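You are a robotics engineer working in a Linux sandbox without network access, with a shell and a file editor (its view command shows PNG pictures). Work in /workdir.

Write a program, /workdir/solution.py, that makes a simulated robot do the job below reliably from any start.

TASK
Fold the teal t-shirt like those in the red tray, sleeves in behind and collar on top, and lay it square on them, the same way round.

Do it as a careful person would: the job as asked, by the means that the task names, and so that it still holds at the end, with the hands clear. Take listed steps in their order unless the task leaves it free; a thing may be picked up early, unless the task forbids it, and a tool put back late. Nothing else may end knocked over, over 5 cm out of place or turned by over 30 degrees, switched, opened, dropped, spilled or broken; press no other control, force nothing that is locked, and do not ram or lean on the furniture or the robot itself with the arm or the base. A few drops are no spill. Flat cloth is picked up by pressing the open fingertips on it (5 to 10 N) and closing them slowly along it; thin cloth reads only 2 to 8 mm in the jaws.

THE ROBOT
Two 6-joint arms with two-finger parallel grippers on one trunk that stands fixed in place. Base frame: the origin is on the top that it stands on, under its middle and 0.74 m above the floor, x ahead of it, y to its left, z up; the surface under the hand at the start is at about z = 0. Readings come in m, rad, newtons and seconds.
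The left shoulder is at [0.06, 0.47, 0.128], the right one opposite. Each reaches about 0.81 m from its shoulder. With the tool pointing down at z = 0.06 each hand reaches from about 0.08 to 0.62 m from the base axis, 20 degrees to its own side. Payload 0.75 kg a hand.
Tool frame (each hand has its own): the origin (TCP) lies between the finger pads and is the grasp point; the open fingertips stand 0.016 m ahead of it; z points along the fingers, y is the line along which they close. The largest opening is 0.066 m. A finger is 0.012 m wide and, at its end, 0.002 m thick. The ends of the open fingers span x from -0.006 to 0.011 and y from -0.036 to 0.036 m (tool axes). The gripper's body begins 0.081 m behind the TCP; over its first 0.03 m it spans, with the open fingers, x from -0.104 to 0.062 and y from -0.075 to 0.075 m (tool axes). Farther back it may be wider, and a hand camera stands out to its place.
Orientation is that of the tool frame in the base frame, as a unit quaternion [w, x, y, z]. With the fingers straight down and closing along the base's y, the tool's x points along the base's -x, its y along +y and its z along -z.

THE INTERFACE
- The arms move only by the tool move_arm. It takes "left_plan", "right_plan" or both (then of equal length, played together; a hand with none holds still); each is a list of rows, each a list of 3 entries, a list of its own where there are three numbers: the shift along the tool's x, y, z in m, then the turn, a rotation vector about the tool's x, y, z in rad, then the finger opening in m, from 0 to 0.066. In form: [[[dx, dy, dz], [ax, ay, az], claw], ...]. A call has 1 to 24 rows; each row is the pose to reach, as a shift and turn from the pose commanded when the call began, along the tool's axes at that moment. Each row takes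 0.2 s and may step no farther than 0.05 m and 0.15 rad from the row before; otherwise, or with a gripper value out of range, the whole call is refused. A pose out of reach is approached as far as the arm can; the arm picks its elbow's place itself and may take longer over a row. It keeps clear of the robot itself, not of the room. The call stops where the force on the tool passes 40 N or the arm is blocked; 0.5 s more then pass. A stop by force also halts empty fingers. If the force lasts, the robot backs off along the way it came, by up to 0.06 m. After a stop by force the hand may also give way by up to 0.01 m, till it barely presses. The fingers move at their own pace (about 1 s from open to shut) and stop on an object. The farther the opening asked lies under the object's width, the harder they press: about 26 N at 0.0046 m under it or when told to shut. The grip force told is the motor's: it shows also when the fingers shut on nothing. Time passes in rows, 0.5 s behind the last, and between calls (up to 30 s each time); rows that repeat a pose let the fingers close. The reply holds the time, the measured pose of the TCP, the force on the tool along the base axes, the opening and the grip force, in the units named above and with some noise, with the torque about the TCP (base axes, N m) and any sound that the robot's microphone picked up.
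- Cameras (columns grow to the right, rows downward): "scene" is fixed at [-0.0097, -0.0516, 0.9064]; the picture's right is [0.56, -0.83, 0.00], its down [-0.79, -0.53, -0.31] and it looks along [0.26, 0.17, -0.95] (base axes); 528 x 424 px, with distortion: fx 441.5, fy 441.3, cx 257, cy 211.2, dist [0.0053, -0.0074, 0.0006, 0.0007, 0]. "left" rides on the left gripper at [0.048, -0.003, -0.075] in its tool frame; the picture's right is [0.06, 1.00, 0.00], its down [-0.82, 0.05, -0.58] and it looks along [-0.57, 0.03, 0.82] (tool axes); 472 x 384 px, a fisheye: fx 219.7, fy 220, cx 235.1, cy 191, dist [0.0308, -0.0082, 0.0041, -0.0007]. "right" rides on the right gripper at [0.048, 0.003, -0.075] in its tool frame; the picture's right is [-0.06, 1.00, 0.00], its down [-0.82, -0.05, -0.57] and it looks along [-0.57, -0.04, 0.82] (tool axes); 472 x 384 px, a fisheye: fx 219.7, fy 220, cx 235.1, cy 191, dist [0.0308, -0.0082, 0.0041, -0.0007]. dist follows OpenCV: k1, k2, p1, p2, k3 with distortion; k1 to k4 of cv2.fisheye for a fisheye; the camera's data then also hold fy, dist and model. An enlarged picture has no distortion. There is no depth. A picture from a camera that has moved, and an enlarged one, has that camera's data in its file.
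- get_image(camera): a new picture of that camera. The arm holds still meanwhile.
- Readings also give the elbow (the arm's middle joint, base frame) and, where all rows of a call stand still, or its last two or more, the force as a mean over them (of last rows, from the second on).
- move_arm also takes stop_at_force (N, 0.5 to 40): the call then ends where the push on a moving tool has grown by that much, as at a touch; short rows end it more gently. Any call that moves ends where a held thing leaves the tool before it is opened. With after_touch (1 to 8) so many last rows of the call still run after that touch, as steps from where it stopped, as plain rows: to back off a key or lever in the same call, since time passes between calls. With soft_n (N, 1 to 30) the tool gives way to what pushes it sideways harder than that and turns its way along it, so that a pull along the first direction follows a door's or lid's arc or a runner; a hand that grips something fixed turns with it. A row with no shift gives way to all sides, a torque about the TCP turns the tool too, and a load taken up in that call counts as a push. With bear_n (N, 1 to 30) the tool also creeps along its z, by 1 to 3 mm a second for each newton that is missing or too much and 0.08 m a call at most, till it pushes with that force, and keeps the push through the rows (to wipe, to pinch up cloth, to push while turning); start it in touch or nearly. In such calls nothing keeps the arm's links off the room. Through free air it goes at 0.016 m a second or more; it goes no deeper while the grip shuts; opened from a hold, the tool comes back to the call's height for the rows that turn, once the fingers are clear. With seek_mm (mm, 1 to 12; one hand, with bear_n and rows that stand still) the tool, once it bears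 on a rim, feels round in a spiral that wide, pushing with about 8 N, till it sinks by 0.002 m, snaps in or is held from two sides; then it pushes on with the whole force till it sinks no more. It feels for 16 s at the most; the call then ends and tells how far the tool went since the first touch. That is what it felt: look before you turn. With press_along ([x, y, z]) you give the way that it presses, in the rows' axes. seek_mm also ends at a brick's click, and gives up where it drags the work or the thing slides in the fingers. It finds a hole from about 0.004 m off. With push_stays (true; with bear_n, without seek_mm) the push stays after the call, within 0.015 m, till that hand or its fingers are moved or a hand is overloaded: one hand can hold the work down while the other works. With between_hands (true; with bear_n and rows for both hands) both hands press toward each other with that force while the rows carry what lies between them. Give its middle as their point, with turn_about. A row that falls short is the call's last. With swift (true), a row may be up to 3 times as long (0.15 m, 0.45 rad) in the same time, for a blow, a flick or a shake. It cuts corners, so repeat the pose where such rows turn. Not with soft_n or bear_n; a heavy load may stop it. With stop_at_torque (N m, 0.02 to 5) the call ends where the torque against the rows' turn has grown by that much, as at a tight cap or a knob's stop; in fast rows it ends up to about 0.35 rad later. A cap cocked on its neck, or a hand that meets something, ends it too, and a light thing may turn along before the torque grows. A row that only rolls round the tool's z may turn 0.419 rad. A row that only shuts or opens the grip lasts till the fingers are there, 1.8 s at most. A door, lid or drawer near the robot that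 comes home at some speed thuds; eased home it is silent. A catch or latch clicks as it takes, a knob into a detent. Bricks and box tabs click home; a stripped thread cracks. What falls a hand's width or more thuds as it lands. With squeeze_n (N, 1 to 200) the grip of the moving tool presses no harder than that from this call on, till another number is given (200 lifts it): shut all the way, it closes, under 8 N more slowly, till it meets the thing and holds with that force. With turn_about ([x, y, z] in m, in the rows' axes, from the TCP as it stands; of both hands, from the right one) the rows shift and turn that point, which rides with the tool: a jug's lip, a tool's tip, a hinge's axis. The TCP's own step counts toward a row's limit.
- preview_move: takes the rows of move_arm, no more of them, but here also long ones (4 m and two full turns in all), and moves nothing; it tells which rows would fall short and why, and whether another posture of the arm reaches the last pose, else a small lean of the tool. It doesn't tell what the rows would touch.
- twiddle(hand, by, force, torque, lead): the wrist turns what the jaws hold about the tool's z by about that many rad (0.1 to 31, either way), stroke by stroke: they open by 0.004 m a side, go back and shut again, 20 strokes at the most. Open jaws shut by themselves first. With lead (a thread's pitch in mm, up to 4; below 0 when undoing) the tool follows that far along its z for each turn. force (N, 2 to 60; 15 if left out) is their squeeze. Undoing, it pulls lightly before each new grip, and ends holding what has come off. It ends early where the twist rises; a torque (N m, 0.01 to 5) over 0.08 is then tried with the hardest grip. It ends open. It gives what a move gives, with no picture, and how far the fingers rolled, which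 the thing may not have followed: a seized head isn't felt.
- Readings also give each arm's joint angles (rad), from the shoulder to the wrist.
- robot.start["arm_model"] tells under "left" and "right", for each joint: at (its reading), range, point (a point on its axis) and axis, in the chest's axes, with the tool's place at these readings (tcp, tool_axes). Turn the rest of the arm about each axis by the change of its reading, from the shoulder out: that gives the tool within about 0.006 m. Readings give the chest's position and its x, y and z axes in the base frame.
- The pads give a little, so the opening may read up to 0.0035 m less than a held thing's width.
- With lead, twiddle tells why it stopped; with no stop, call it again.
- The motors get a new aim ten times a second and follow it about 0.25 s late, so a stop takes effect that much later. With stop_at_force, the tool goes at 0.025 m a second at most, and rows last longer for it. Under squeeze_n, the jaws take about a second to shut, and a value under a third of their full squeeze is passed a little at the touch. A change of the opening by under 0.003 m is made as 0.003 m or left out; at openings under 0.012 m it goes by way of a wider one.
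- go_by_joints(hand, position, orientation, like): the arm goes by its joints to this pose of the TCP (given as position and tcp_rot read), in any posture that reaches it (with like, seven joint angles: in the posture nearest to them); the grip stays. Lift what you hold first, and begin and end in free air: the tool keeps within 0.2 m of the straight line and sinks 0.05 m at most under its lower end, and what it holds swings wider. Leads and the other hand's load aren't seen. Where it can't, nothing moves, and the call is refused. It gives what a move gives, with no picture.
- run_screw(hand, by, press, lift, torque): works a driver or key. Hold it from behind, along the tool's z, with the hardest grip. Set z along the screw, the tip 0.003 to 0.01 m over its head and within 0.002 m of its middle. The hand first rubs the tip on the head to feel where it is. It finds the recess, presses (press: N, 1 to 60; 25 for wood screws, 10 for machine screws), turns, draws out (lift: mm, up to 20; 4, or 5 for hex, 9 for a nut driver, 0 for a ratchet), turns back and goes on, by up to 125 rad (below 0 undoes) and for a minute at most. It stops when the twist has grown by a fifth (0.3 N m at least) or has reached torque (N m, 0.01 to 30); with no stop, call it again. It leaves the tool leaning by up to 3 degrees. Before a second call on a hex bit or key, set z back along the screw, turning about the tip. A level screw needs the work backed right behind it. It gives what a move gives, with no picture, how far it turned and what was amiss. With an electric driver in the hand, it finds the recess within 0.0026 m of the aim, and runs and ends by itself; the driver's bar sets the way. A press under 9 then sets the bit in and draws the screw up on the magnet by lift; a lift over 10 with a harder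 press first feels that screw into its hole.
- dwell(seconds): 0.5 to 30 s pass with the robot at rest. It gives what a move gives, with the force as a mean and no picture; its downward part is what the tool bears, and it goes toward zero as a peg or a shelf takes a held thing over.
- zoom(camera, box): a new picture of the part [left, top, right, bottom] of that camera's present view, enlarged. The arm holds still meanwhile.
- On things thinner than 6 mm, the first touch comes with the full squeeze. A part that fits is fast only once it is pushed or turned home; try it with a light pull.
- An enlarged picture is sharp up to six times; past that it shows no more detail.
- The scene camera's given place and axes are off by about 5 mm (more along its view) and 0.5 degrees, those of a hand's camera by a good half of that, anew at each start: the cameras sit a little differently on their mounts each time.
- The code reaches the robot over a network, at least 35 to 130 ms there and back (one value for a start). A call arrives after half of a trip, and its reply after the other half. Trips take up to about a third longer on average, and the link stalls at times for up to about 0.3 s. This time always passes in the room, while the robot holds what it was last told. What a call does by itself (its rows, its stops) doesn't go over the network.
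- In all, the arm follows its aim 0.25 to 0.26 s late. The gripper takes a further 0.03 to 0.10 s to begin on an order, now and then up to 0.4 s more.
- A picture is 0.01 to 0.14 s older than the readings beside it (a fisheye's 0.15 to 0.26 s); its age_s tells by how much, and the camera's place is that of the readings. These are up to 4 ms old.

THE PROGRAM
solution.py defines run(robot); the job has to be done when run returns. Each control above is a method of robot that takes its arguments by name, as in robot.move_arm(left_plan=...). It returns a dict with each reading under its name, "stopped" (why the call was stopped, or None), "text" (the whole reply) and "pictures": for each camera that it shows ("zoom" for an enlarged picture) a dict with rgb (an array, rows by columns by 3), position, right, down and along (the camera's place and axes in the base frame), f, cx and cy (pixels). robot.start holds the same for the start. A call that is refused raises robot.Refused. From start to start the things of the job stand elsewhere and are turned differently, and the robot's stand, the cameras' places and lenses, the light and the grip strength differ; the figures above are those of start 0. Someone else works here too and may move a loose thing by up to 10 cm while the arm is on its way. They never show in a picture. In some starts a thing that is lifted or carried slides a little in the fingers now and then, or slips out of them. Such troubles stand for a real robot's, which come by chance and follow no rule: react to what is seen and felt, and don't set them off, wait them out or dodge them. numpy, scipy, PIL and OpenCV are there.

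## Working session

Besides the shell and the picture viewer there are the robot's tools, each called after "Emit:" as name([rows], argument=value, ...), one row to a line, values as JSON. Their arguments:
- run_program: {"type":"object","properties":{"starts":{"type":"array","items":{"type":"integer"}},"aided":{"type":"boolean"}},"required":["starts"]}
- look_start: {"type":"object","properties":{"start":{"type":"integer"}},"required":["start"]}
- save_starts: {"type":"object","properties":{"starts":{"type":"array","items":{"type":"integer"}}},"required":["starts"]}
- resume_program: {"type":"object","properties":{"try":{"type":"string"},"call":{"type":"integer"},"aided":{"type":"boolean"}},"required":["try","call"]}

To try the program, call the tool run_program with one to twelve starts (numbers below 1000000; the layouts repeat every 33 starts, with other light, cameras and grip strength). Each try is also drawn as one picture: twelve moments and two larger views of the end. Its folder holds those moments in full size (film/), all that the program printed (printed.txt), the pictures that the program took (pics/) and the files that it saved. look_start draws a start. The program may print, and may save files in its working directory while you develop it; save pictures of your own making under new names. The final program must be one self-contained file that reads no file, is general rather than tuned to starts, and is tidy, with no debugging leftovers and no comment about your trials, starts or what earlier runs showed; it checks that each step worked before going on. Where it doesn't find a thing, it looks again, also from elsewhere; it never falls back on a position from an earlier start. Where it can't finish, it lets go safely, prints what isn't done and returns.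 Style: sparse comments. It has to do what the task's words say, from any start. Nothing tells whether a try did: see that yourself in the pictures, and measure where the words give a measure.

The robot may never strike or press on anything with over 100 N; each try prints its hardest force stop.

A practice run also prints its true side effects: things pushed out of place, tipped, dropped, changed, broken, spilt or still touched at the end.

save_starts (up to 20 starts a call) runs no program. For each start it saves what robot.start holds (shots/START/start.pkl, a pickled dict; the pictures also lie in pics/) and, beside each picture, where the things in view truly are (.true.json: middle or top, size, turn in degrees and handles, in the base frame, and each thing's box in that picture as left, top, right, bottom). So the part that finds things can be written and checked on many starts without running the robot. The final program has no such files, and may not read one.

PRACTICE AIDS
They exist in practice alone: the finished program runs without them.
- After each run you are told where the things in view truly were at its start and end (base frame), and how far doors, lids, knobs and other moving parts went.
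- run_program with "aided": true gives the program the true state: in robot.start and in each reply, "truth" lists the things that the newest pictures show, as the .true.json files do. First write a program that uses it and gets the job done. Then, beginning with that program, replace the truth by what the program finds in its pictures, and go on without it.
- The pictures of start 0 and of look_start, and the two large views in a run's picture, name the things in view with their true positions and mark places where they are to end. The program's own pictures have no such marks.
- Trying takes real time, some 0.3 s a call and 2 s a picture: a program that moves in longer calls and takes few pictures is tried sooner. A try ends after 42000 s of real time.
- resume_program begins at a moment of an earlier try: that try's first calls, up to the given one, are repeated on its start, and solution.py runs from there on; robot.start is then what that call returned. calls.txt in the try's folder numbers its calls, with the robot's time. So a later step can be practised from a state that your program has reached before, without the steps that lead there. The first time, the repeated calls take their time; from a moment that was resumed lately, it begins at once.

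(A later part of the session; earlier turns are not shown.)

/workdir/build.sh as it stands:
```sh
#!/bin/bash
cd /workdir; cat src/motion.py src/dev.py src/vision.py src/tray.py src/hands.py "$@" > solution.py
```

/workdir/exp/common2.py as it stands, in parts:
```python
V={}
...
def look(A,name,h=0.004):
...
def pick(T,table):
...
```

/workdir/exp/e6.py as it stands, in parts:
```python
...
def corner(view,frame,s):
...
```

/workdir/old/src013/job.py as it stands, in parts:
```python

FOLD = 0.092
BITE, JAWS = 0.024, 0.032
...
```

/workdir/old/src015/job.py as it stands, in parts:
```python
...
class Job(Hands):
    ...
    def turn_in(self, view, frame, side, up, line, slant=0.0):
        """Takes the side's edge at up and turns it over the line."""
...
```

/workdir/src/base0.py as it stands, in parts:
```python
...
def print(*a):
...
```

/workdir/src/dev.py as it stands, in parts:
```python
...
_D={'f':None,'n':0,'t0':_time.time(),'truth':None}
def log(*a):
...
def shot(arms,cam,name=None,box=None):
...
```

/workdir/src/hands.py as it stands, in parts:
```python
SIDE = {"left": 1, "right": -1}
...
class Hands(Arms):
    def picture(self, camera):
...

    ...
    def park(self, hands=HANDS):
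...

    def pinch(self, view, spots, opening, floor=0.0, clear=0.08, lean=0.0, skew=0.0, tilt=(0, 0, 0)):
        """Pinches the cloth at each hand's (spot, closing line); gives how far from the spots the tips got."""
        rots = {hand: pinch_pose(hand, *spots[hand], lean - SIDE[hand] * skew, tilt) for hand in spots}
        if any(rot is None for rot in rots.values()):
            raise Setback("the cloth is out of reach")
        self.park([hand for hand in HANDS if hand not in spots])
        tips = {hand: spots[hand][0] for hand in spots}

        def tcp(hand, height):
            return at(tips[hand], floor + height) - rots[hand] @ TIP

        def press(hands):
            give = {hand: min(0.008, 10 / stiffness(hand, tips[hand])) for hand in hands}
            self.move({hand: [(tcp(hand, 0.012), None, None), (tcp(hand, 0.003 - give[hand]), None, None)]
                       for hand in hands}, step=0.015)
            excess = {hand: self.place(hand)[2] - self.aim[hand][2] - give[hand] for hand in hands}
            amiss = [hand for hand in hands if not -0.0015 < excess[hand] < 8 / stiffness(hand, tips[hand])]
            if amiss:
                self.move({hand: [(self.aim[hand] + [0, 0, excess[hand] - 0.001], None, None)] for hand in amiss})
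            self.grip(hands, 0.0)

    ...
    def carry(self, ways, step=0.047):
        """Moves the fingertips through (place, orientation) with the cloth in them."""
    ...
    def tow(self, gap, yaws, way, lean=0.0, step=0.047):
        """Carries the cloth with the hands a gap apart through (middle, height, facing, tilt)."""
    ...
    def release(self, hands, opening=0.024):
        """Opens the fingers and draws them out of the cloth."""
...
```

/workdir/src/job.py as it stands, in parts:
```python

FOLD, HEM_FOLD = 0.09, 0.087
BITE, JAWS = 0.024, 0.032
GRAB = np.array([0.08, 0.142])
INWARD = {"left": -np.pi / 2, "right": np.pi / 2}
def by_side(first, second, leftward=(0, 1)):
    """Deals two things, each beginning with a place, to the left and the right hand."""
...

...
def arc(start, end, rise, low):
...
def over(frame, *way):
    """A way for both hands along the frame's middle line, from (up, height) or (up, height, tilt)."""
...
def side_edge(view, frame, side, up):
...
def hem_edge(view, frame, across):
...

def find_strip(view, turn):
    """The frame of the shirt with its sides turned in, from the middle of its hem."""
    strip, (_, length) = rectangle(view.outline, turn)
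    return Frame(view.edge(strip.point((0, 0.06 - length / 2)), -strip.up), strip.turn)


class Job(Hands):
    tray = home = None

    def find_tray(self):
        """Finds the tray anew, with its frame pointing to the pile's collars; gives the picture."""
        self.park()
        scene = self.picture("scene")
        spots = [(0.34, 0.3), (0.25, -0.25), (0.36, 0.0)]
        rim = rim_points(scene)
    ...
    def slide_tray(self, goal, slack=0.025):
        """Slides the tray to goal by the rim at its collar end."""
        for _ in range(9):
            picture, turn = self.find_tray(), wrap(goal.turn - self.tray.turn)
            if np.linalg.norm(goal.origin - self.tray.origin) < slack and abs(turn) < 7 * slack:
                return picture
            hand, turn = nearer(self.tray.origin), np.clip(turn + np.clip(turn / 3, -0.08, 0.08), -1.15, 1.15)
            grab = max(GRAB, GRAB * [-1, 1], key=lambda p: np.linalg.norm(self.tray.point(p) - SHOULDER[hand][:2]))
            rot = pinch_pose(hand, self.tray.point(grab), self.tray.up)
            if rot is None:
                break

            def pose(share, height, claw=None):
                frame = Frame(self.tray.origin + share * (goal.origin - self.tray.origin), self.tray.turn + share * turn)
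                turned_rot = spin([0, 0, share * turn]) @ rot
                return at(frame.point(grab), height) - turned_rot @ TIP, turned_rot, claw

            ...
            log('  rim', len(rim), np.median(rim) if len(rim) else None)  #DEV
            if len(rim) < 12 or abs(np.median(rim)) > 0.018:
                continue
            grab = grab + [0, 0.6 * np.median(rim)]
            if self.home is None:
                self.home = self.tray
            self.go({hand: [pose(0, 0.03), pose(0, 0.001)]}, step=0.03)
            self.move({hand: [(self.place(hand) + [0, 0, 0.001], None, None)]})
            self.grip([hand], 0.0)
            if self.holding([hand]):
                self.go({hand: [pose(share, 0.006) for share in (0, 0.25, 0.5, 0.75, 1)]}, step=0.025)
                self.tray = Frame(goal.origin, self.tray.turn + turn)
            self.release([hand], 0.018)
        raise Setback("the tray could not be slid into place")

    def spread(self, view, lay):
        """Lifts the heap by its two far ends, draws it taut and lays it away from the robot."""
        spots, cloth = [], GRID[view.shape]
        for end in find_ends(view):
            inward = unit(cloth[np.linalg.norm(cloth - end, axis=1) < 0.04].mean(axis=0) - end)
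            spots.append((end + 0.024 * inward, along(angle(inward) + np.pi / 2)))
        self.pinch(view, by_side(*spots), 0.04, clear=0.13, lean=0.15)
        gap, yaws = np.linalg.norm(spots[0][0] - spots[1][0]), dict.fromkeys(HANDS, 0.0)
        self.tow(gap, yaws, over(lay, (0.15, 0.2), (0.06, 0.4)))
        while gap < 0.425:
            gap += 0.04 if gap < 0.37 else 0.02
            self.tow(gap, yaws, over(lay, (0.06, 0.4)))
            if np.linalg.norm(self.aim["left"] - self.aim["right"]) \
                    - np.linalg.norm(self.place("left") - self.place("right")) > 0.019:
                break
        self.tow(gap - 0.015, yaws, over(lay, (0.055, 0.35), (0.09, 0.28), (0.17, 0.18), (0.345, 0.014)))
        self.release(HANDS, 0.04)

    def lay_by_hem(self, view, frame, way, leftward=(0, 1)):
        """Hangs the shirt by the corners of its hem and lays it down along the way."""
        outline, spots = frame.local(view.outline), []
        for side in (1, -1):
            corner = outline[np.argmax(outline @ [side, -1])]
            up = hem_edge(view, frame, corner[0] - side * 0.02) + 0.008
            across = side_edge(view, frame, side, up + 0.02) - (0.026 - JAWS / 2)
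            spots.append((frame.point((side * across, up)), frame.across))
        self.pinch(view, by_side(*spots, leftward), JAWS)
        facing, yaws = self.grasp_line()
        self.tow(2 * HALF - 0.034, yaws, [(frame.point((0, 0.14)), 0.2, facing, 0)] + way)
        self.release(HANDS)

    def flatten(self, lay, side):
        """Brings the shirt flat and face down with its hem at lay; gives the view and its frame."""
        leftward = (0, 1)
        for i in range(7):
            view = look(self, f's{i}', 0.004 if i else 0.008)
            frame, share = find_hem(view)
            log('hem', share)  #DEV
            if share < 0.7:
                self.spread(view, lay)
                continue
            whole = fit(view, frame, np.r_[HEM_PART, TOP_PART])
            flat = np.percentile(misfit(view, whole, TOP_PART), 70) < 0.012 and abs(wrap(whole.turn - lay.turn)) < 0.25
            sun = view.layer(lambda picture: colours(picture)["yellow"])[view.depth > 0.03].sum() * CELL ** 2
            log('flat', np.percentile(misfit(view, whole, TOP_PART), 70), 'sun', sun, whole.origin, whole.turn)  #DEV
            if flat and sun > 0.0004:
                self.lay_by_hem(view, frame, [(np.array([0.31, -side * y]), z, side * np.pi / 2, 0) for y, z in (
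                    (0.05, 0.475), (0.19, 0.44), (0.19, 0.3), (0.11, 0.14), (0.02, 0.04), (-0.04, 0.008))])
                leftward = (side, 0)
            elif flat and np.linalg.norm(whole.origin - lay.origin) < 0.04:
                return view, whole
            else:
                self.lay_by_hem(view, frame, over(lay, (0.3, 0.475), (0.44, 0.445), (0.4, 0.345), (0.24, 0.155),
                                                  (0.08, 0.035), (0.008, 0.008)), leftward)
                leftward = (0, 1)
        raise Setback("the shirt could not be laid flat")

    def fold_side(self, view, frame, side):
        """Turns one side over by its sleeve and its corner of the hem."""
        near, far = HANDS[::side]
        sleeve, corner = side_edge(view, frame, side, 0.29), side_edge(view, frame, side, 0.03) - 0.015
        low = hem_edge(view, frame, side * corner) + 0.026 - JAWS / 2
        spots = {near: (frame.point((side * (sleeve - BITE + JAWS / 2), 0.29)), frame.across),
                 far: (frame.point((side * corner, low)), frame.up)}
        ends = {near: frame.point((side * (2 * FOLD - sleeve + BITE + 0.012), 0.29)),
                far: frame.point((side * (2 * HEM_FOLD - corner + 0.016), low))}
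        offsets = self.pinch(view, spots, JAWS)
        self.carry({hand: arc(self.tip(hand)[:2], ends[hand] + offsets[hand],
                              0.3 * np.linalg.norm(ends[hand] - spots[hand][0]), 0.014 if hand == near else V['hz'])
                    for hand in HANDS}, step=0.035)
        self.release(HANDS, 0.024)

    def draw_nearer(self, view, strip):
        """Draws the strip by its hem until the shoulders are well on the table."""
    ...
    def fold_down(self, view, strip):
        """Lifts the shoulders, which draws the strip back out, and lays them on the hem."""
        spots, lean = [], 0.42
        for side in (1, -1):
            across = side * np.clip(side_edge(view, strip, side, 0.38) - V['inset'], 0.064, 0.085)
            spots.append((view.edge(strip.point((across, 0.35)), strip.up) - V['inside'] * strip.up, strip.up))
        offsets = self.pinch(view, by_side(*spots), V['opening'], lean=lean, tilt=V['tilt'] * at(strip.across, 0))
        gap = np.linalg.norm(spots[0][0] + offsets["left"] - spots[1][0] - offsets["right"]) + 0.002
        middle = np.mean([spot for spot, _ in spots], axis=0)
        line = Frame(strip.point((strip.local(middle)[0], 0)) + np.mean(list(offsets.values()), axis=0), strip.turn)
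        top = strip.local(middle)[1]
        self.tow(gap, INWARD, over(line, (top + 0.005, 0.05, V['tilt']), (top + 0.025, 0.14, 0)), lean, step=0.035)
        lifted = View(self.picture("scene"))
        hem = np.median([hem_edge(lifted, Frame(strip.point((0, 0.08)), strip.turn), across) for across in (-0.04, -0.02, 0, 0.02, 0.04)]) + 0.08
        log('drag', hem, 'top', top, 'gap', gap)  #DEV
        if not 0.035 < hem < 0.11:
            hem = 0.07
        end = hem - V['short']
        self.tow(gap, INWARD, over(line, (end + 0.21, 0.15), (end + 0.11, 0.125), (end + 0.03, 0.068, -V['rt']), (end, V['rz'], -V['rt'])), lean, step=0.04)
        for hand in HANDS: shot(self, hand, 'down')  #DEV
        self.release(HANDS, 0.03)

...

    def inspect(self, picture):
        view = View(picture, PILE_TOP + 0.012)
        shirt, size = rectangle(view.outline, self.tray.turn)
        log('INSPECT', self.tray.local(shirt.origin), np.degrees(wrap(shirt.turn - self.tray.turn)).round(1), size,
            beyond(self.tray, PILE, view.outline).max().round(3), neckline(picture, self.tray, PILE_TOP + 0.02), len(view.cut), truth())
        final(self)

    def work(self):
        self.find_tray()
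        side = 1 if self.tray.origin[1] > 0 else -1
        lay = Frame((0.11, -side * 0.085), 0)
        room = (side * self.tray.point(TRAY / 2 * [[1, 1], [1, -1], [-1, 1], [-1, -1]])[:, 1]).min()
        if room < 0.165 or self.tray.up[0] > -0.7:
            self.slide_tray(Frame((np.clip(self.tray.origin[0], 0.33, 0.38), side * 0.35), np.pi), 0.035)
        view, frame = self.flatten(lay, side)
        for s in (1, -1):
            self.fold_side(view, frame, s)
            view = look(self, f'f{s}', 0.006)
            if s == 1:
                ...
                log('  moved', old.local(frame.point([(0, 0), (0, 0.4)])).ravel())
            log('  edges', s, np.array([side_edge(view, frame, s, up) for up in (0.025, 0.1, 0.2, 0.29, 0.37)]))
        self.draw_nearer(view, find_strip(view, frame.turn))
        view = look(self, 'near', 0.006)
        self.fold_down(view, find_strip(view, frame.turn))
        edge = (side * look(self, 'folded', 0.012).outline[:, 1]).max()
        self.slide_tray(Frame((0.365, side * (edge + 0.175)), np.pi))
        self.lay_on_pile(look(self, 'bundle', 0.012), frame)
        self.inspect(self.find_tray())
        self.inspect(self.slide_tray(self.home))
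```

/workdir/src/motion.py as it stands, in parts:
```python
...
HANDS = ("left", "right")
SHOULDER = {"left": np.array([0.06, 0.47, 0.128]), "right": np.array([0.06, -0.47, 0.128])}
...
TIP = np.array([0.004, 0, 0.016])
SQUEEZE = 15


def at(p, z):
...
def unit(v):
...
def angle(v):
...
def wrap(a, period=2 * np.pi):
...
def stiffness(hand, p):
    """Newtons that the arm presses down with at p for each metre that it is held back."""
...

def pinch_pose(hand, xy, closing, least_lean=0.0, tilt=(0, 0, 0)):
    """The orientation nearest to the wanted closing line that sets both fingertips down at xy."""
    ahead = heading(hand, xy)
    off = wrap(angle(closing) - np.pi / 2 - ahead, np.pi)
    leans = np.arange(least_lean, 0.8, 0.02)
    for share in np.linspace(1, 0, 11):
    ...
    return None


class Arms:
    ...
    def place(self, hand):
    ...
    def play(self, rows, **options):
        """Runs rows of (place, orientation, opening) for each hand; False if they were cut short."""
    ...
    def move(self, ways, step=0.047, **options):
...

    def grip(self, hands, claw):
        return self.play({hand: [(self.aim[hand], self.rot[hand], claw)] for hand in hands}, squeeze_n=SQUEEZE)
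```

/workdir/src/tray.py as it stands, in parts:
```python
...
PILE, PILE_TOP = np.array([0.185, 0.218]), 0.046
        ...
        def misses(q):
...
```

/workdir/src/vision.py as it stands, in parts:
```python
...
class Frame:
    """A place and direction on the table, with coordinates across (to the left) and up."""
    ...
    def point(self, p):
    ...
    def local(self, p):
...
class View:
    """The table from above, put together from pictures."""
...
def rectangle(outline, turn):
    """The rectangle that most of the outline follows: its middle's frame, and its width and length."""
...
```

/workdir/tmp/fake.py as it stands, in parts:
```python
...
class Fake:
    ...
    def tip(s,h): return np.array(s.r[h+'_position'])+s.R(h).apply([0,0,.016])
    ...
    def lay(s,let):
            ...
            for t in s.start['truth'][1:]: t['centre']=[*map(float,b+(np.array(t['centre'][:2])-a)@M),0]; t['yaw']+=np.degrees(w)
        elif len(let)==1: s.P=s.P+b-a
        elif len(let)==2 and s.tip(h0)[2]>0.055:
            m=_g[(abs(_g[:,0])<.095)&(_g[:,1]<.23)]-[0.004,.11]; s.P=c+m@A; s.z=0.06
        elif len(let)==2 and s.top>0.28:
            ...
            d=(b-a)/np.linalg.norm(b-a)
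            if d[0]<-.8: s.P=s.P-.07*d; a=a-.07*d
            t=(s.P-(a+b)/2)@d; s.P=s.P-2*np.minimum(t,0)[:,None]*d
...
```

View /workdir/tmp/v.png

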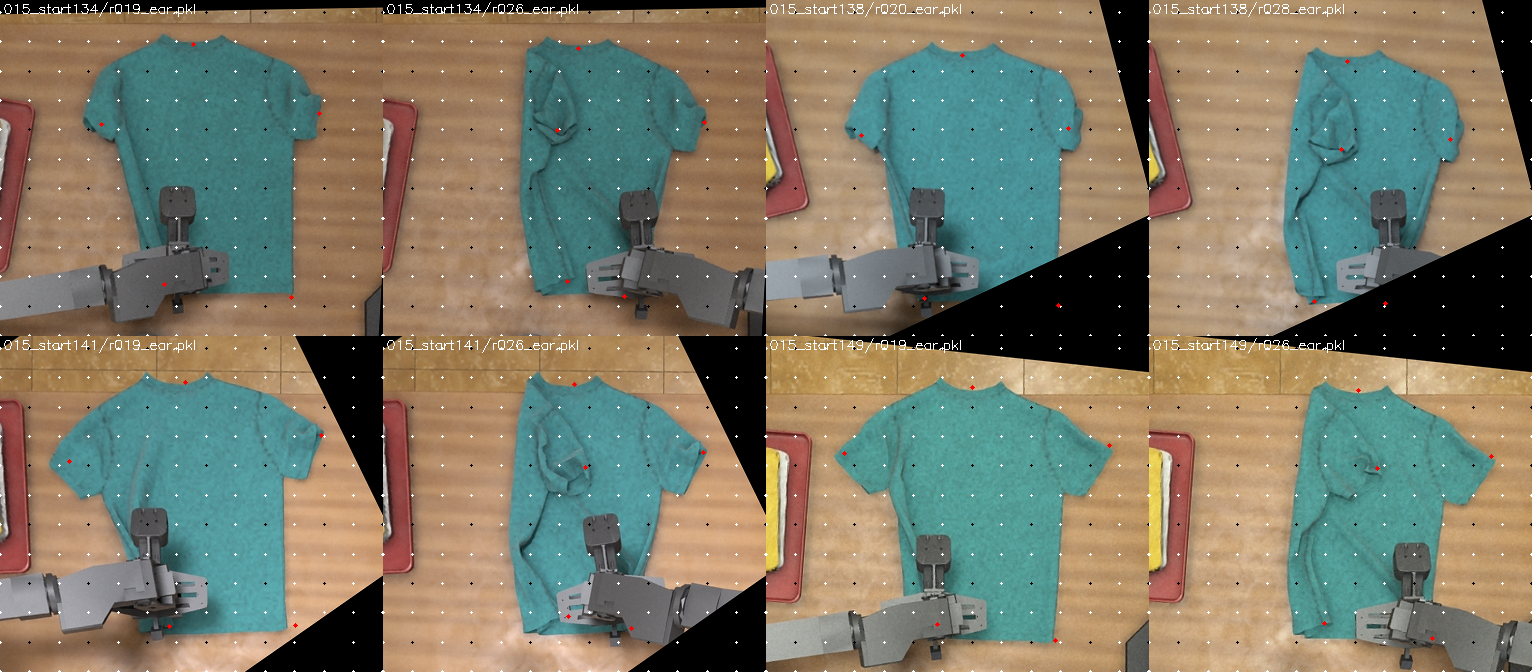

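```bash
cd /workdir
python3 - <<'E'
import re
p='src/motion.py'; s=open(p).read()
s=s.replace("""    off = wrap(angle(closing) - np.pi / 2 - ahead, np.pi)
""","""    off = wrap(angle(closing) - np.pi / 2 - 0.75 * ahead, np.pi) - 0.25 * ahead
""")
s=s.replace("""    def grip(self, hands, claw):
        return self.play({hand: [(self.aim[hand], self.rot[hand], claw)] for hand in hands}, squeeze_n=SQUEEZE)""","""    def grip(self, hands, claw, squeeze=15):
        return self.play({hand: [(self.aim[hand], self.rot[hand], claw)] for hand in hands}, squeeze_n=squeeze)""")
s=s.replace("SQUEEZE = 15\n","")
open(p,'w').write(s)
p='src/hands.py'; s=open(p).read()
a=s.index("            excess = {hand"); b=s.index("            self.grip(hands, 0.0)")
s=s[:a]+"""            eased = {}
            for hand in hands:
                held, force = self.place(hand)[2] - self.aim[hand][2], np.linalg.norm(self.force(hand))
                if force > 25 and held > 0:
                    eased[hand] = held * (1 - 13 / force)
                elif not -0.0015 < held - give[hand] < 8 / stiffness(hand, tips[hand]):
                    eased[hand] = held - give[hand] - 0.001
            if eased:
                self.move({hand: [(self.aim[hand] + [0, 0, rise], None, None)] for hand, rise in eased.items()})
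"""+s[b:]
s=s.replace("lean=0.0, skew=0.0, tilt","lean=0.0, tilt").replace("lean - SIDE[hand] * skew, tilt","lean, tilt")
open(p,'w').write(s)
p='src/job.py'; s=open(p).read()
s=s.replace("FOLD, HEM_FOLD = 0.09, 0.087","FOLD = 0.092")
s=s.replace("""            grab = max(GRAB, GRAB * [-1, 1], key=lambda p: np.linalg.norm(self.tray.point(p) - SHOULDER[hand][:2]))
""","""            # The leading corner keeps the tray straight, but the hand needs room from its own shoulder.
            grab = max(GRAB, GRAB * [-1, 1], key=lambda p: np.sign(p[0] * self.tray.local(goal.origin)[0]) + 100 * min(
                0.17, *(np.linalg.norm(frame.point(p) - SHOULDER[hand][:2]) for frame in (self.tray, goal))))
""")
s=s.replace("""            self.grip([hand], 0.0)
            if self.holding""","""            self.grip([hand], 0.0, 200)
            if self.holding""")
s=s.replace("over(lay, (0.15, 0.2), (0.06, 0.4))","over(lay, (0.18, 0.2), (0.09, 0.4))").replace("over(lay, (0.06, 0.4))","over(lay, (0.09, 0.4))")
s=s.replace("(0.055, 0.35), (0.09, 0.28), (0.17, 0.18), (0.345, 0.014)","(0.085, 0.35), (0.12, 0.28), (0.2, 0.18), (0.375, 0.014)")
s=s.replace("self.pinch(view, by_side(*spots, leftward), JAWS)","self.pinch(view, by_side(*spots, leftward), JAWS, lean=-0.3 if frame.origin[0] < 0.12 else 0)")
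s=s.replace("""(0.3, 0.475), (0.44, 0.445), (0.4, 0.345), (0.24, 0.155),
                                                  (0.08, 0.035), (0.008, 0.008))""","""(0.32, 0.475), (0.45, 0.445), (0.41, 0.345), (0.25, 0.155),
                                                  (0.09, 0.035, 0.15), (0.008, 0.008, 0.3))""")
a=s.index("    def fold_side("); b=s.index("    def inspect(")
s=s[:a]+'''    def turn_in(self, view, frame, side, up, slack, slant=0.0):
        """Takes the side's edge at up and turns it over the fold line."""
        hand, edge = HANDS[::side][0], side_edge(view, frame, side, up)
        start = frame.point((side * (edge - BITE + JAWS / 2), up))
        end = frame.point((side * (2 * FOLD - edge + slack), up - slant))
        offset = self.pinch(view, {hand: (start, frame.across)}, JAWS)[hand]
        log('  pull', side, up, edge, offset)  #DEV
        self.carry({hand: arc(self.tip(hand)[:2], end + offset, V['rise'] * np.linalg.norm(end - start), 0.016)}, step=0.035)
        self.release([hand], 0.02)

    def fold_side(self, view, frame, side):
        self.turn_in(view, frame, side, V['hu'], V['hs'])
        shot(self, 'scene', 'ear')  #DEV
        self.turn_in(view, frame, side, V['su'], V['ss'])

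    def fold_down(self, view, strip):
        """Lifts the shoulders, which draws the strip out, and lays them just beyond the hem."""
        spots, lean = [], 0.42
        for side in (1, -1):
            across = side * np.clip(side_edge(view, strip, side, 0.38) - 0.018, 0.066, 0.085)
            spots.append((view.edge(strip.point((across, 0.35)), strip.up) - 0.012 * strip.up, strip.up))
        offsets = self.pinch(view, by_side(*spots), 0.044, lean=lean, tilt=V['tilt'] * at(strip.across, 0))
        gap = np.linalg.norm(spots[0][0] + offsets["left"] - spots[1][0] - offsets["right"]) + 0.002
        middle, top = strip.local(np.mean([spot for spot, _ in spots], axis=0))
        line = Frame(strip.point((middle, 0)) + np.mean(list(offsets.values()), axis=0), strip.turn)
        self.tow(gap, INWARD, over(line, (top + 0.005, 0.05, V['tilt']), (top + 0.02, V['lift'], 0)), lean, step=0.035)
        lifted = View(self.picture("scene"))
        hem = np.median([hem_edge(lifted, Frame(strip.point((0, 0.14)), strip.turn), across) for across in (-0.04, -0.02, 0, 0.02, 0.04)]) + 0.14
        log('drag', hem, 'top', top, 'gap', gap, 'middle', middle, [side_edge(lifted, strip, side, hem + 0.04) for side in (1, -1)])  #DEV
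        if abs(hem - V['lift'] + 0.07) > 0.04:
            hem = V['lift'] - 0.07
        end = hem - V['short']
        self.tow(gap, INWARD, over(line, (end + 0.23, V['lift']), (end + 0.12, 0.145), (end + 0.035, 0.075, -V['rt']), (end, 0.028, -V['rt'])), lean, step=0.04)
        for hand in HANDS: shot(self, hand, 'down')  #DEV
        self.release(HANDS, 0.03)

    def lay_on_pile(self, view, frame, side):
        """Draws the bundle onto the pile by its fold; its open end trails all the way, which keeps it shut."""
        bundle, (width, length) = rectangle(view.outline, frame.turn)
        log('bundle', bundle.origin, np.degrees(bundle.turn), width, length)  #DEV
        lean = 0.42
        spots = [(view.edge(bundle.point((across, 0)), bundle.up) - 0.008 * bundle.up, bundle.up) for across in (0.068, -0.068)]
        offsets = self.pinch(view, by_side(*spots), 0.04, lean=lean)
        log('  offsets', offsets)  #DEV
        gap = np.linalg.norm(spots[0][0] + offsets["left"] - spots[1][0] - offsets["right"]) + 0.002
        wide, pile = (Frame(self.tray.origin + [0, side * lead], self.tray.turn) for lead in (0.03, 0.012))
        self.tow(gap, INWARD, over(bundle, (length / 2 - 0.03, 0.07), (length / 2 - V['z'], V['z'])) + over(wide, (0.17, V['z'])), lean, step=0.035)
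        shot(self, 'scene', 'air')  #DEV
        self.tow(gap, INWARD, over(pile, (0.08, 0.14), (-0.02, 0.115)), lean, step=0.03)
        for hand in HANDS: shot(self, hand, 'mid')  #DEV
        self.tow(gap, INWARD, over(pile, (-0.075, 0.085), (-0.098, PILE_TOP + 0.024)), lean, step=0.03)
        for hand in HANDS: shot(self, hand, 'laid')  #DEV
        self.release(HANDS, 0.03)

'''+s[b:]
a=s.index("def find_strip("); b=s.index("class Job")
s=s[:a]+'''def find_strip(view, turn):
    """The frame of the shirt with its sides turned in, from the middle of its hem to between its shoulders."""
    strip, (_, length) = rectangle(view.outline, turn)
    low, high = (np.mean([view.edge(strip.point((0, up - length / 2)), side * strip.across)
                          for up in ups for side in (1, -1)], axis=0) for ups in ((0.04, 0.08, 0.12), (0.31, 0.34, 0.37)))
    return Frame(view.edge(low, unit(low - high)), angle(high - low))


'''+s[b:]
s=s.replace("lay = Frame((0.11,","lay = Frame((0.08,")
s=s.replace("""        self.draw_nearer(view, find_strip(view, frame.turn))
        view = look(self, 'near', 0.006)
""","")
s=s.replace("Frame((0.365, side * (edge + 0.175)), np.pi))","Frame((0.36, side * (edge + 0.165)), np.pi))").replace("look(self, 'bundle', 0.012), frame)","look(self, 'bundle', 0.012), frame, side)")
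s=s.replace("self.inspect(self.slide_tray(self.home))","self.inspect(self.slide_tray(self.home, 0.03))")
open(p,'w').write(s)
E
cat > exp/e11.py <<'E'
def run(robot):
    A=Job(robot); T=robot.start['truth']; _D['truth']=T
    V.update(zip(('hu','hs','su','ss','rise','tilt','rt','lift','short','z'),pick(T,{
      17:(.05,.005,.295,.022,.33,.06,.3,.19,.045,.125),
      9:(.07,.010,.295,.022,.33,.06,.3,.19,.045,.125),
      2:(.09,.010,.30,.022,.33,0,.3,.18,.04,.125),
      29:(.11,.010,.30,.015,.33,.06,.2,.19,.045,.135),
      14:(.07,.0,.285,.022,.28,.1,.3,.2,.05,.115),
      6:(.09,.0,.285,.015,.38,.06,.3,.19,.045,.125)}))); log(V)
    try: A.work()
    except Setback as e:
        log('SETBACK',e,A.reading['text']); print('setback',e); A.grip(HANDS,0.04); look(A,'fail')
    A.park()
E
./build.sh src/job.py exp/common2.py exp/e11.py && python3 tmp/fake.py 17 9 29 6; grep -E "edges|drag|bundle|INSP|SETB|pull" /tmp/fk/17/log.txt | cut -c1-200
```

```text
setback the cloth is out of reach
17 ok 132 short: [] 0 roll 1.56 bend (np.float64(0.75), 'right', [0.16, -0.24, 0.01], 36)
setback the cloth is out of reach
9 ok 135 short: [('right', [0.15, -0.5, 0.06]), ('right', [0.15, -0.5, 0.06])] 20 roll 3.14 bend (np.float64(0.42), 'right', [0.27, -0.44, 0.1], 104)
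  pull 1 0.05 0.159 [-0.001  0.004]
  pull 1 0.295 0.225 [ 0.033 -0.031]
  edges 1 [0.072 0.073 0.073 0.138 0.097]
  pull -1 0.05 0.24400000000000005 [-0.006  0.001]
  pull -1 0.295 -9.846959264376006e-18 [0.006 0.021]
  edges -1 [0.091 0.168 0.168 0.23  0.187]
SETBACK the cloth is out of reach time_s: 0.0Traceback (most recent call last):
  File "/workdir/tmp/fake.py", line 91, in <module>
    f=Fake(int(n)); solution.run(f); print(n,'ok',round(f.r['time_s']),'short:',f.short[:2],len(f.short),'roll',round(f.roll,2),'bend',f.bend)
                    ~~~~~~~~~~~~^^^
  File "/workdir/solution.py", line 920, in run
    try: A.work()
         ~~~~~~^^
  File "/workdir/solution.py", line 890, in work
    self.fold_down(view, find_strip(view, frame.turn))
                         ~~~~~~~~~~^^^^^^^^^^^^^^^^^^
  File "/workdir/solution.py", line 684, in find_strip
    strip, (_, length) = rectangle(view.outline, turn)
                         ~~~~~~~~~^^^^^^^^^^^^^^^^^^^^
  File "/workdir/solution.py", line 418, in rectangle
    span = np.percentile(Frame((0, 0), turn).local(outline), [5, 95], axis=0)
    return _quantile_unchecked(
        a, q, axis, out, overwrite_input, method, keepdims, weights)
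    return _ureduce(a,
                    func=_quantile_ureduce_func,
    ...<5 lines>...
                    overwrite_input=overwrite_input,
                    method=method)
    r = func(a, **kwargs)
    result = _quantile(arr,
                       quantiles=q,
    ...<2 lines>...
                       out=out,
                       weights=wgt)
    slices_having_nans = np.isnan(arr[-1, ...])
                                  ~~~^^^^^^^^^
IndexError: index -1 is out of bounds for axis 0 with size 0
```

```bash
cd /workdir && python3 - <<'E'
p='tmp/fake.py'; s=open(p).read()
s=s.replace("""        elif len(let)==1: s.P=s.P+b-a
""","""        elif len(let)==1:
            d=(b-a)/np.linalg.norm(b-a); t=(s.P-(a+b)/2)@d; w=(s.P-a)@[d[1],-d[0]]; s.P=s.P-2*(np.minimum(t,0)*((abs(w)<.13)|(a[0]>.3)))[:,None]*d
""")
s=s.replace("s.P=s.P-.07*d; a=a-.07*d","s.P=s.P-.12*d; a=a-.12*d")
open(p,'w').write(s)
E
python3 tmp/fake.py 17 9 29 6; grep -E "edges|drag|bundle|INSP|SETB|pull" /tmp/fk/17/log.txt | cut -c1-200;  grep -E "mv" /tmp/fk/17/log.txt | cut -c1-170 | sed -n '12,75p'
```

```text
17 ok 203 short: [] 0 roll 1.56 bend (np.float64(0.35), 'right', [0.15, -0.18, 0.04], 125)
9 ok 204 short: [] 0 roll 1.39 bend (np.float64(0.35), 'right', [0.15, -0.18, 0.04], 128)
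29 ok 214 short: [] 0 roll 1.56 bend (np.float64(0.34), 'right', [0.15, -0.18, 0.04], 137)
6 ok 203 short: [] 0 roll 1.39 bend (np.float64(0.35), 'right', [0.15, -0.17, 0.04], 125)
  pull 1 0.05 0.159 [-0.001  0.004]
  pull 1 0.295 0.225 [-0.001  0.005]
  edges 1 [0.097 0.095 0.105 0.105 0.105]
  pull -1 0.05 0.15800000000000003 [-0.001 -0.006]
  pull -1 0.295 0.225 [-0.004 -0.002]
  edges -1 [0.094 0.094 0.1   0.1   0.1  ]
drag 0.0 top 0.4035000000000001 gap 0.18026450869239427 middle -0.0005000000000000122 [np.float64(0.096), np.float64(0.095)]
LOOK bundle 0.0504 1 {'top_z': 0.111, 'own_corners': [[0.377, -0.02, 0.001], [0.314, -0.056, 0.001], [0.222, 0.015, 0.001], [0.387, -0.105, 0.001]], 'lies_open': 0.2, 'neck': [0.22, -0.068, 0.005]}
  pic46 call118 Vbundle
bundle [ 0.253 -0.082] 0.8161472406328305 0.20201491471091446 0.2479220659828131
INSPECT [0.001 0.003] 0.2 [0.187 0.229] 0.01 (np.float32(7.797405e-08), (np.float64(0.0020000000000000226), np.float64(0.08400000000000002))) 61 {'name': 'teal t-shirt', 'centre': [0.306, -0.056, 0.03
INSPECT [0.002 0.003] -0.0 [0.188 0.229] 0.012 (np.float32(7.088671e-08), (np.float64(-0.0059999999999999845), np.float64(0.08600000000000002))) 17 {'name': 'teal t-shirt', 'centre': [0.306, -0.056, 0
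  mv19 t=19.800000000000004 w=1 n=1  | l [0.173, 0.098, 0.416] e[0, 0, 0] r0 F[0, -1, -1] g4.0/15 | r [0.172, -0.267, 0.416] e[0, 0, 0] r0 F[0, -1, -1] g4.0/15
  mv20 t=20.600000000000005 w=1 n=1  | l [0.173, 0.118, 0.416] e[0, 0, 0] r0 F[0, -1, -1] g4.0/15 | r [0.172, -0.287, 0.416] e[0, 0, 0] r0 F[0, -1, -1] g4.0/15
  mv21 t=21.400000000000006 w=1 n=1  | l [0.173, 0.128, 0.416] e[0, 0, 0] r0 F[0, -1, -1] g4.0/15 | r [0.171, -0.297, 0.416] e[0, 0, 0] r0 F[0, -1, -1] g4.0/15
  mv22 t=22.200000000000006 w=1 n=1  | l [0.173, 0.138, 0.416] e[0, 0, 0] r0 F[0, -1, -1] g4.0/15 | r [0.171, -0.307, 0.416] e[0, 0, 0] r0 F[0, -1, -1] g4.0/15
  mv23 t=25.000000000000007 w=1 n=11  | l [0.459, 0.126, 0.03] e[0, 0, 0] r0 F[0, -1, -1] g4.0/15 | r [0.459, -0.296, 0.03] e[0, 0, 0] r0 F[0, -1, -1] g4.0/15
  mv24 t=27.800000000000008 w=1 n=1  | l [0.459, 0.126, 0.03] e[0, 0, 0] r0 F[0, -1, -1] g40.0/0 | r [0.459, -0.296, 0.03] e[0, 0, 0] r0 F[0, -1, -1] g40.0/0
  mv25 t=28.800000000000008 w=1 n=2  | l [0.459, 0.126, 0.07] e[0, 0, 0] r0 F[0, -1, -1] g40.0/0 | r [0.459, -0.296, 0.07] e[0, 0, 0] r0 F[0, -1, -1] g40.0/0
  mv26 t=31.60000000000001 w=1 n=11  | l [0.25, 0.48, 0.2] e[0, 0, 0] r0 F[0, -1, -1] g40.0/0 | r [0.25, -0.52, 0.2] e[0, 0, 0] r0 F[0, -1, -1] g40.0/0
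  mv28 t=34.400000000000006 w=1 n=11  | l [0.161, 0.065, 0.046] e[0, 0, 0] r0 F[0, -1, -1] g32.0/0 | r [0.158, -0.232, 0.046] e[0, 0, 0] r0 F[0, -1, -1] g32.0/0
  mv31 t=35.60000000000001 w=2 n=3  | l [0.16, 0.071, 0.011] e[0, 0, 0] r0 F[0, -1, -1] g32.0/0 | r [0.157, -0.237, 0.015] e[0, 0, 0] r0 F[0, -1, -1] g32.0/0
  mv32 t=36.400000000000006 w=2 n=1  | l [0.16, 0.071, 0.002] e[0, 0, 0] r0 F[0, -1, -1] g32.0/0 | r [0.157, -0.237, 0.01] e[0, 0, 0] r0 F[0, -1, -1] g32.0/0
  mv33 t=39.2 w=2 n=1  | l [0.16, 0.071, 0.002] e[0, 0, 0] r0 F[0, -1, -1] g4.0/15 | r [0.157, -0.237, 0.01] e[0, 0, 0] r0 F[0, -1, -1] g4.0/15
  mv36 t=44.6 w=2 n=24  | l [0.409, 0.06, 0.264] e[0, 0, 0] r0 F[0, -1, -1] g4.0/15 | r [0.411, -0.228, 0.266] e[0, 0, 0] r0 F[0, -1, -1] g4.0/15
  mv37 t=47.0 w=2 n=9  | l [0.097, 0.056, 0.022] e[0, 0, 0] r0 F[0, -1, -1] g4.0/15 | r [0.097, -0.226, 0.022] e[0, 0, 0] r0 F[0, -1, -1] g4.0/15
  mv38 t=49.8 w=2 n=1  | l [0.097, 0.056, 0.022] e[0, 0, 0] r0 F[0, -1, -1] g24.0/0 | r [0.097, -0.226, 0.022] e[0, 0, 0] r0 F[0, -1, -1] g24.0/0
  mv39 t=50.8 w=2 n=2  | l [0.108, 0.056, 0.06] e[0, 0, 0] r0 F[0, -1, -1] g24.0/0 | r [0.108, -0.226, 0.06] e[0, 0, 0] r0 F[0, -1, -1] g24.0/0
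  mv40 t=53.8 w=2 n=12  | l [0.25, 0.48, 0.2] e[0, 0, 0] r0 F[0, -1, -1] g24.0/0 | r [0.25, -0.52, 0.2] e[0, 0, 0] r0 F[0, -1, -1] g24.0/0
  mv42 t=56.599999999999994 w=2 n=11  | l [0.138, 0.068, 0.046] e[0, 0, 0] r0 F[0, -1, -1] g32.0/0
  mv44 t=57.8 w=2 n=3  | l [0.137, 0.072, 0.011] e[0, 0, 0] r0 F[0, -1, -1] g32.0/0
  mv45 t=58.599999999999994 w=2 n=1  | l [0.137, 0.072, 0.002] e[0, 0, 0] r0 F[0, -1, -1] g32.0/0
  mv46 t=61.39999999999999 w=2 n=1  | l [0.137, 0.072, 0.002] e[0, 0, 0] r0 F[0, -1, -1] g4.0/15
  mv48 t=62.99999999999999 w=2 n=5  | l [0.137, -0.049, 0.032] e[0, 0, 0] r0 F[0, -1, -1] g4.0/15
  mv49 t=65.8 w=2 n=1  | l [0.137, -0.049, 0.032] e[0, 0, 0] r0 F[0, -1, -1] g20.0/0
  mv50 t=66.8 w=2 n=2  | l [0.137, -0.049, 0.072] e[0, 0, 0] r0 F[0, -1, -1] g20.0/0
  mv52 t=69.2 w=2 n=9  | l [0.383, 0.133, 0.046] e[0, 0, 0] r0 F[0, -1, -1] g32.0/0
  mv54 t=70.4 w=2 n=3  | l [0.382, 0.138, 0.011] e[0, 0, 0] r0 F[0, -1, -1] g32.0/0
  mv55 t=71.2 w=2 n=1  | l [0.382, 0.138, 0.002] e[0, 0, 0] r0 F[0, -1, -1] g32.0/0
  mv56 t=74.0 w=2 n=1  | l [0.382, 0.138, 0.002] e[0, 0, 0] r0 F[0, -1, -1] g4.0/15
  mv58 t=76.6 w=2 n=10  | l [0.379, -0.092, 0.032] e[0, 0, 0] r0 F[0, -1, -1] g4.0/15
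  mv59 t=79.39999999999999 w=2 n=1  | l [0.379, -0.092, 0.032] e[0, 0, 0] r0 F[0, -1, -1] g20.0/0
  mv60 t=80.39999999999999 w=2 n=2  | l [0.372, -0.08, 0.069] e[0, 0, 0] r0 F[0, -1, -1] g20.0/0
  mv61 t=83.8 w=2 n=14  | l [0.25, 0.48, 0.2] e[0, 0, 0] r0 F[0, -1, -1] g20.0/0
  mv63 t=86.0 w=3 n=8  | r [0.137, -0.233, 0.05] e[0, 0, 0] r0 F[0, -1, -1] g32.0/0
  mv65 t=87.2 w=3 n=3  | r [0.136, -0.239, 0.015] e[0, 0, 0] r0 F[0, -1, -1] g32.0/0
  mv66 t=88.0 w=3 n=1  | r [0.136, -0.239, 0.01] e[0, 0, 0] r0 F[0, -1, -1] g32.0/0
  mv67 t=90.8 w=3 n=1  | r [0.136, -0.239, 0.01] e[0, 0, 0] r0 F[0, -1, -1] g4.0/15
  mv69 t=92.39999999999999 w=3 n=5  | r [0.136, -0.12, 0.032] e[0, 0, 0] r0 F[0, -1, -1] g4.0/15
  mv70 t=95.19999999999999 w=3 n=1  | r [0.136, -0.12, 0.032] e[0, 0, 0] r0 F[0, -1, -1] g20.0/0
  mv71 t=96.19999999999999 w=3 n=2  | r [0.136, -0.12, 0.072] e[0, 0, 0] r0 F[0, -1, -1] g20.0/0
  mv73 t=98.6 w=3 n=9  | r [0.382, -0.301, 0.05] e[0, 0, 0] r0 F[0, -1, -1] g32.0/0
  mv75 t=99.8 w=3 n=3  | r [0.378, -0.303, 0.011] e[0, 0, 0] r0 F[0, -1, -1] g32.0/0
  mv76 t=100.6 w=3 n=1  | r [0.378, -0.303, 0.002] e[0, 0, 0] r0 F[0, -1, -1] g32.0/0
  mv77 t=103.39999999999999 w=3 n=1  | r [0.378, -0.303, 0.002] e[0, 0, 0] r0 F[0, -1, -1] g4.0/15
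  mv79 t=105.99999999999999 w=3 n=10  | r [0.379, -0.067, 0.032] e[0, 0, 0] r0 F[0, -1, -1] g4.0/15
  mv80 t=108.79999999999998 w=3 n=1  | r [0.379, -0.067, 0.032] e[0, 0, 0] r0 F[0, -1, -1] g20.0/0
  mv81 t=109.79999999999998 w=3 n=2  | r [0.379, -0.067, 0.072] e[0, 0, 0] r0 F[0, -1, -1] g20.0/0
  mv82 t=112.79999999999998 w=3 n=12  | r [0.25, -0.52, 0.2] e[0, 0, 0] r0 F[0, -1, -1] g20.0/0
  mv84 t=115.99999999999999 w=3 n=13  | l [0.484, 0.007, 0.05] e[0, 0, 0] r0 F[0, -1, -1] g44.0/0 | r [0.489, -0.168, 0.05] e[0, 0, 0] r0 F[0, -1, -1] g44.0/0
  mv87 t=117.19999999999999 w=3 n=3  | l [0.484, 0.01, 0.011] e[0, 0, 0] r0 F[0, -1, -1] g44.0/0 | r [0.485, -0.174, 0.011] e[0, 0, 0] r0 F[0, -1, -1] g44.0/0
  mv88 t=117.99999999999999 w=3 n=1  | l [0.484, 0.01, 0.002] e[0, 0, 0] r0 F[0, -1, -1] g44.0/0 | r [0.485, -0.174, 0.002] e[0, 0, 0] r0 F[0, -1, -1] g44.0/0
  mv89 t=120.79999999999998 w=3 n=1  | l [0.484, 0.01, 0.002] e[0, 0, 0] r0 F[0, -1, -1] g4.0/15 | r [0.485, -0.174, 0.002] e[0, 0, 0] r0 F[0, -1, -1] g4.0/15
  mv92 t=122.59999999999998 w=3 n=6  | l [0.5, 0.014, 0.205] e[0, 0, 0] r0 F[0, -1, -1] g4.0/15 | r [0.504, -0.175, 0.206] e[0, 0, 0] r0 F[0, -1, -1] g4.0/15
  mv94 t=125.39999999999998 w=4 n=11  | l [0.15, 0.008, 0.044] e[0, 0, 0] r0 F[0, -1, -1] g4.0/15 | r [0.151, -0.178, 0.044] e[0, 0, 0] r0 F[0, -1, -1] g4.0/15
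  mv97 t=128.2 w=4 n=1  | l [0.15, 0.008, 0.044] e[0, 0, 0] r0 F[0, -1, -1] g30.0/0 | r [0.151, -0.178, 0.044] e[0, 0, 0] r0 F[0, -1, -1] g30.0/0
  mv98 t=129.2 w=4 n=2  | l [0.139, 0.024, 0.078] e[0, 0, 0] r0 F[0, -1, -1] g30.0/0 | r [0.14, -0.194, 0.078] e[0, 0, 0] r0 F[0, -1, -1] g30.0/0
  mv99 t=132.39999999999998 w=4 n=13  | l [0.25, 0.48, 0.2] e[0, 0, 0] r0 F[0, -1, -1] g30.0/0 | r [0.25, -0.52, 0.2] e[0, 0, 0] r0 F[0, -1, -1] g30.0/0
  mv102 t=133.99999999999997 w=4 n=5  | l [0.306, 0.309, 0.35] e[0, 0, 0] r0 F[0, -1, -1] g66.0/0
  mv104 t=136.39999999999998 w=4 n=9  | l [0.173, 0.226, 0.106] e[0, 0, 0] r0 F[0, -1, -1] g32.0/0
  mv106 t=137.59999999999997 w=4 n=3  | l [0.173, 0.225, 0.017] e[0, 0, 0] r0 F[0, -1, -1] g32.0/0
  mv107 t=138.39999999999998 w=4 n=1  | l [0.173, 0.225, 0.018] e[0, 0, 0] r0 F[0, -1, -1] g32.0/0
  mv108 t=141.2 w=4 n=1  | l [0.173, 0.225, 0.018] e[0, 0, 0] r0 F[0, -1, -1] g4.0/15
  mv109 t=143.0 w=4 n=6  | l [0.22, 0.1, 0.022] e[0, 0, 0] r0 F[0, -1, -1] g4.0/15
  mv110 t=145.8 w=4 n=1  | l [0.22, 0.1, 0.022] e[0, 0, 0] r0 F[0, -1, -1] g18.0/0
  mv111 t=146.8 w=4 n=2  | l [0.22, 0.1, 0.062] e[0, 0, 0] r0 F[0, -1, -1] g18.0/0
```

Emit:
run_program(starts=[215,207,200,227,212,204], aided=true)

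```text
start 215: the program ran to its end; ended at 236 s after 176 calls; force stops 0; side effects: none; picture: runs/017_start215/film.png
truly, at the start (base frame, m): teal t-shirt middle [0.306, -0.056, 0.032], its own corners (two of the hem, then the upper outer ends) [[0.377, -0.02, 0.001], [0.314, -0.056, 0.001], [0.222, 0.015, 0.001], [0.387, -0.105, 0.001]], the middle of its top edge [0.22, -0.068, 0.005], 20% lying open; folded yellow t-shirt middle [0.318, 0.303, 0.035], turned 87.0 degrees; folded white t-shirt middle [0.32, 0.303, 0.014], turned 85.0 degrees; red linen tray middle [0.321, 0.3, 0.007], turned 86.0 degrees
truly, at the end (base frame, m): teal t-shirt middle [0.345, 0.318, 0.058], its own corners (two of the hem, then the upper outer ends) [[0.295, 0.256, 0.055], [0.295, 0.352, 0.056], [0.357, 0.326, 0.062], [0.325, 0.279, 0.062]], the middle of its top edge [0.211, 0.362, 0.041], 32% lying open; folded yellow t-shirt middle [0.327, 0.305, 0.035], turned 84.0 degrees; folded white t-shirt middle [0.328, 0.307, 0.014], turned 82.0 degrees; red linen tray middle [0.329, 0.302, 0.007], turned 83.0 degrees

start 207: the program ran to its end; ended at 201 s after 154 calls; force stops 0; side effects: none; picture: runs/017_start207/film.png
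truly, at the start (base frame, m): teal t-shirt middle [0.257, -0.011, 0.032], its own corners (two of the hem, then the upper outer ends) [[0.336, -0.006, 0.001], [0.264, -0.015, 0.001], [0.206, 0.086, 0.001], [0.313, -0.087, 0.001]], the middle of its top edge [0.173, 0.01, 0.005], 20% lying open; folded yellow t-shirt middle [0.355, 0.313, 0.035], turned 94.0 degrees; folded white t-shirt middle [0.355, 0.308, 0.014], turned 91.0 degrees; red linen tray middle [0.358, 0.31, 0.007], turned 93.0 degrees
truly, at the end (base frame, m): teal t-shirt middle [0.354, 0.305, 0.057], its own corners (two of the hem, then the upper outer ends) [[0.315, 0.331, 0.057], [0.317, 0.347, 0.055], [0.354, 0.269, 0.072], [0.341, 0.2, 0.025]], the middle of its top edge [0.224, 0.297, 0.019], 31% lying open; folded yellow t-shirt middle [0.355, 0.306, 0.035], turned 93.0 degrees; folded white t-shirt middle [0.356, 0.301, 0.014], turned 90.0 degrees; red linen tray middle [0.351, 0.306, 0.007], turned 91.0 degrees

start 200: the program ran to its end; ended at 100 s after 68 calls; force stops 0; side effects: none; picture: runs/017_start200/film.png
truly, at the start (base frame, m): teal t-shirt middle [0.281, -0.073, 0.032], its own corners (two of the hem, then the upper outer ends) [[0.36, -0.076, 0.001], [0.287, -0.077, 0.001], [0.242, 0.03, 0.001], [0.328, -0.155, 0.001]], the middle of its top edge [0.2, -0.042, 0.005], 21% lying open; folded yellow t-shirt middle [0.313, 0.336, 0.035], turned 81.0 degrees; folded white t-shirt middle [0.315, 0.338, 0.014], turned 78.0 degrees; red linen tray middle [0.316, 0.333, 0.007], turned 80.0 degrees
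truly, at the end (base frame, m): teal t-shirt middle [0.311, -0.097, 0.005], its own corners (two of the hem, then the upper outer ends) [[0.082, -0.235, 0.006], [0.101, -0.016, 0.016], [0.368, 0.107, 0.01], [0.432, -0.3, 0.006]], the middle of its top edge [0.511, -0.086, 0.002], 84% lying open; folded yellow t-shirt middle [0.313, 0.336, 0.035], turned 81.0 degrees; folded white t-shirt middle [0.315, 0.338, 0.014], turned 78.0 degrees; red linen tray middle [0.316, 0.333, 0.007], turned 80.0 degrees
setback the fingers shut on nothing

start 227: the program ran to its end; ended at 136 s after 102 calls; force stops 0; side effects: none; picture: runs/017_start227/film.png
truly, at the start (base frame, m): teal t-shirt middle [0.348, -0.016, 0.032], its own corners (two of the hem, then the upper outer ends) [[0.419, 0.02, 0.001], [0.356, -0.016, 0.001], [0.263, 0.055, 0.001], [0.429, -0.064, 0.001]], the middle of its top edge [0.262, -0.029, 0.005], 21% lying open; folded yellow t-shirt middle [0.375, 0.36, 0.035], turned 98.0 degrees; folded white t-shirt middle [0.375, 0.352, 0.014], turned 96.0 degrees; red linen tray middle [0.378, 0.358, 0.007], turned 97.0 degrees
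truly, at the end (base frame, m): teal t-shirt middle [0.296, -0.072, 0.011], its own corners (two of the hem, then the upper outer ends) [[0.082, -0.115, 0.024], [0.151, 0.025, 0.01], [0.361, -0.066, 0.012], [0.36, -0.053, 0.035]], the middle of its top edge [0.493, -0.072, 0.002], 44% lying open; folded yellow t-shirt middle [0.375, 0.36, 0.035], turned 98.0 degrees; folded white t-shirt middle [0.375, 0.352, 0.014], turned 96.0 degrees; red linen tray middle [0.378, 0.358, 0.007], turned 97.0 degrees
setback the fingers shut on nothing

start 212: the program ran to its end; ended at 79 s after 57 calls; force stops 0; side effects: none; picture: runs/017_start212/film.png
truly, at the start (base frame, m): teal t-shirt middle [0.303, 0.013, 0.032], its own corners (two of the hem, then the upper outer ends) [[0.381, 0.026, 0.001], [0.31, 0.01, 0.001], [0.244, 0.107, 0.001], [0.365, -0.058, 0.001]], the middle of its top edge [0.217, 0.028, 0.005], 21% lying open; folded yellow t-shirt middle [0.381, 0.356, 0.035], turned 84.0 degrees; folded white t-shirt middle [0.383, 0.358, 0.014], turned 81.0 degrees; red linen tray middle [0.384, 0.352, 0.007], turned 83.0 degrees
truly, at the end (base frame, m): teal t-shirt middle [0.307, -0.103, 0.007], its own corners (two of the hem, then the upper outer ends) [[0.081, -0.231, 0.005], [0.102, -0.036, 0.006], [0.37, -0.041, 0.034], [0.373, -0.255, 0.01]], the middle of its top edge [0.507, -0.076, 0.002], 71% lying open; folded yellow t-shirt middle [0.381, 0.356, 0.035], turned 84.0 degrees; folded white t-shirt middle [0.383, 0.358, 0.014], turned 81.0 degrees; red linen tray middle [0.384, 0.352, 0.007], turned 83.0 degrees
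setback the cloth slipped

start 204: the program ran to its end; ended at 87 s after 60 calls; force stops 0; side effects: none; picture: runs/017_start204/film.png
truly, at the start (base frame, m): teal t-shirt middle [0.416, 0.083, 0.032], its own corners (two of the hem, then the upper outer ends) [[0.495, 0.084, 0.001], [0.422, 0.079, 0.001], [0.37, 0.183, 0.001], [0.468, 0.004, 0.001]], the middle of its top edge [0.333, 0.109, 0.005], 21% lying open; folded yellow t-shirt middle [0.364, 0.329, 0.035], turned 106.0 degrees; folded white t-shirt middle [0.365, 0.32, 0.014], turned 103.0 degrees; red linen tray middle [0.367, 0.327, 0.007], turned 104.0 degrees
truly, at the end (base frame, m): teal t-shirt middle [0.312, -0.094, 0.006], its own corners (two of the hem, then the upper outer ends) [[0.089, -0.241, 0.004], [0.143, 0.009, 0.016], [0.373, 0.039, 0.009], [0.392, -0.249, 0.012]], the middle of its top edge [0.511, -0.071, 0.002], 77% lying open; folded yellow t-shirt middle [0.364, 0.329, 0.035], turned 106.0 degrees; folded white t-shirt middle [0.365, 0.32, 0.014], turned 103.0 degrees; red linen tray middle [0.367, 0.327, 0.007], turned 104.0 degrees
setback the fingers shut on nothing
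```

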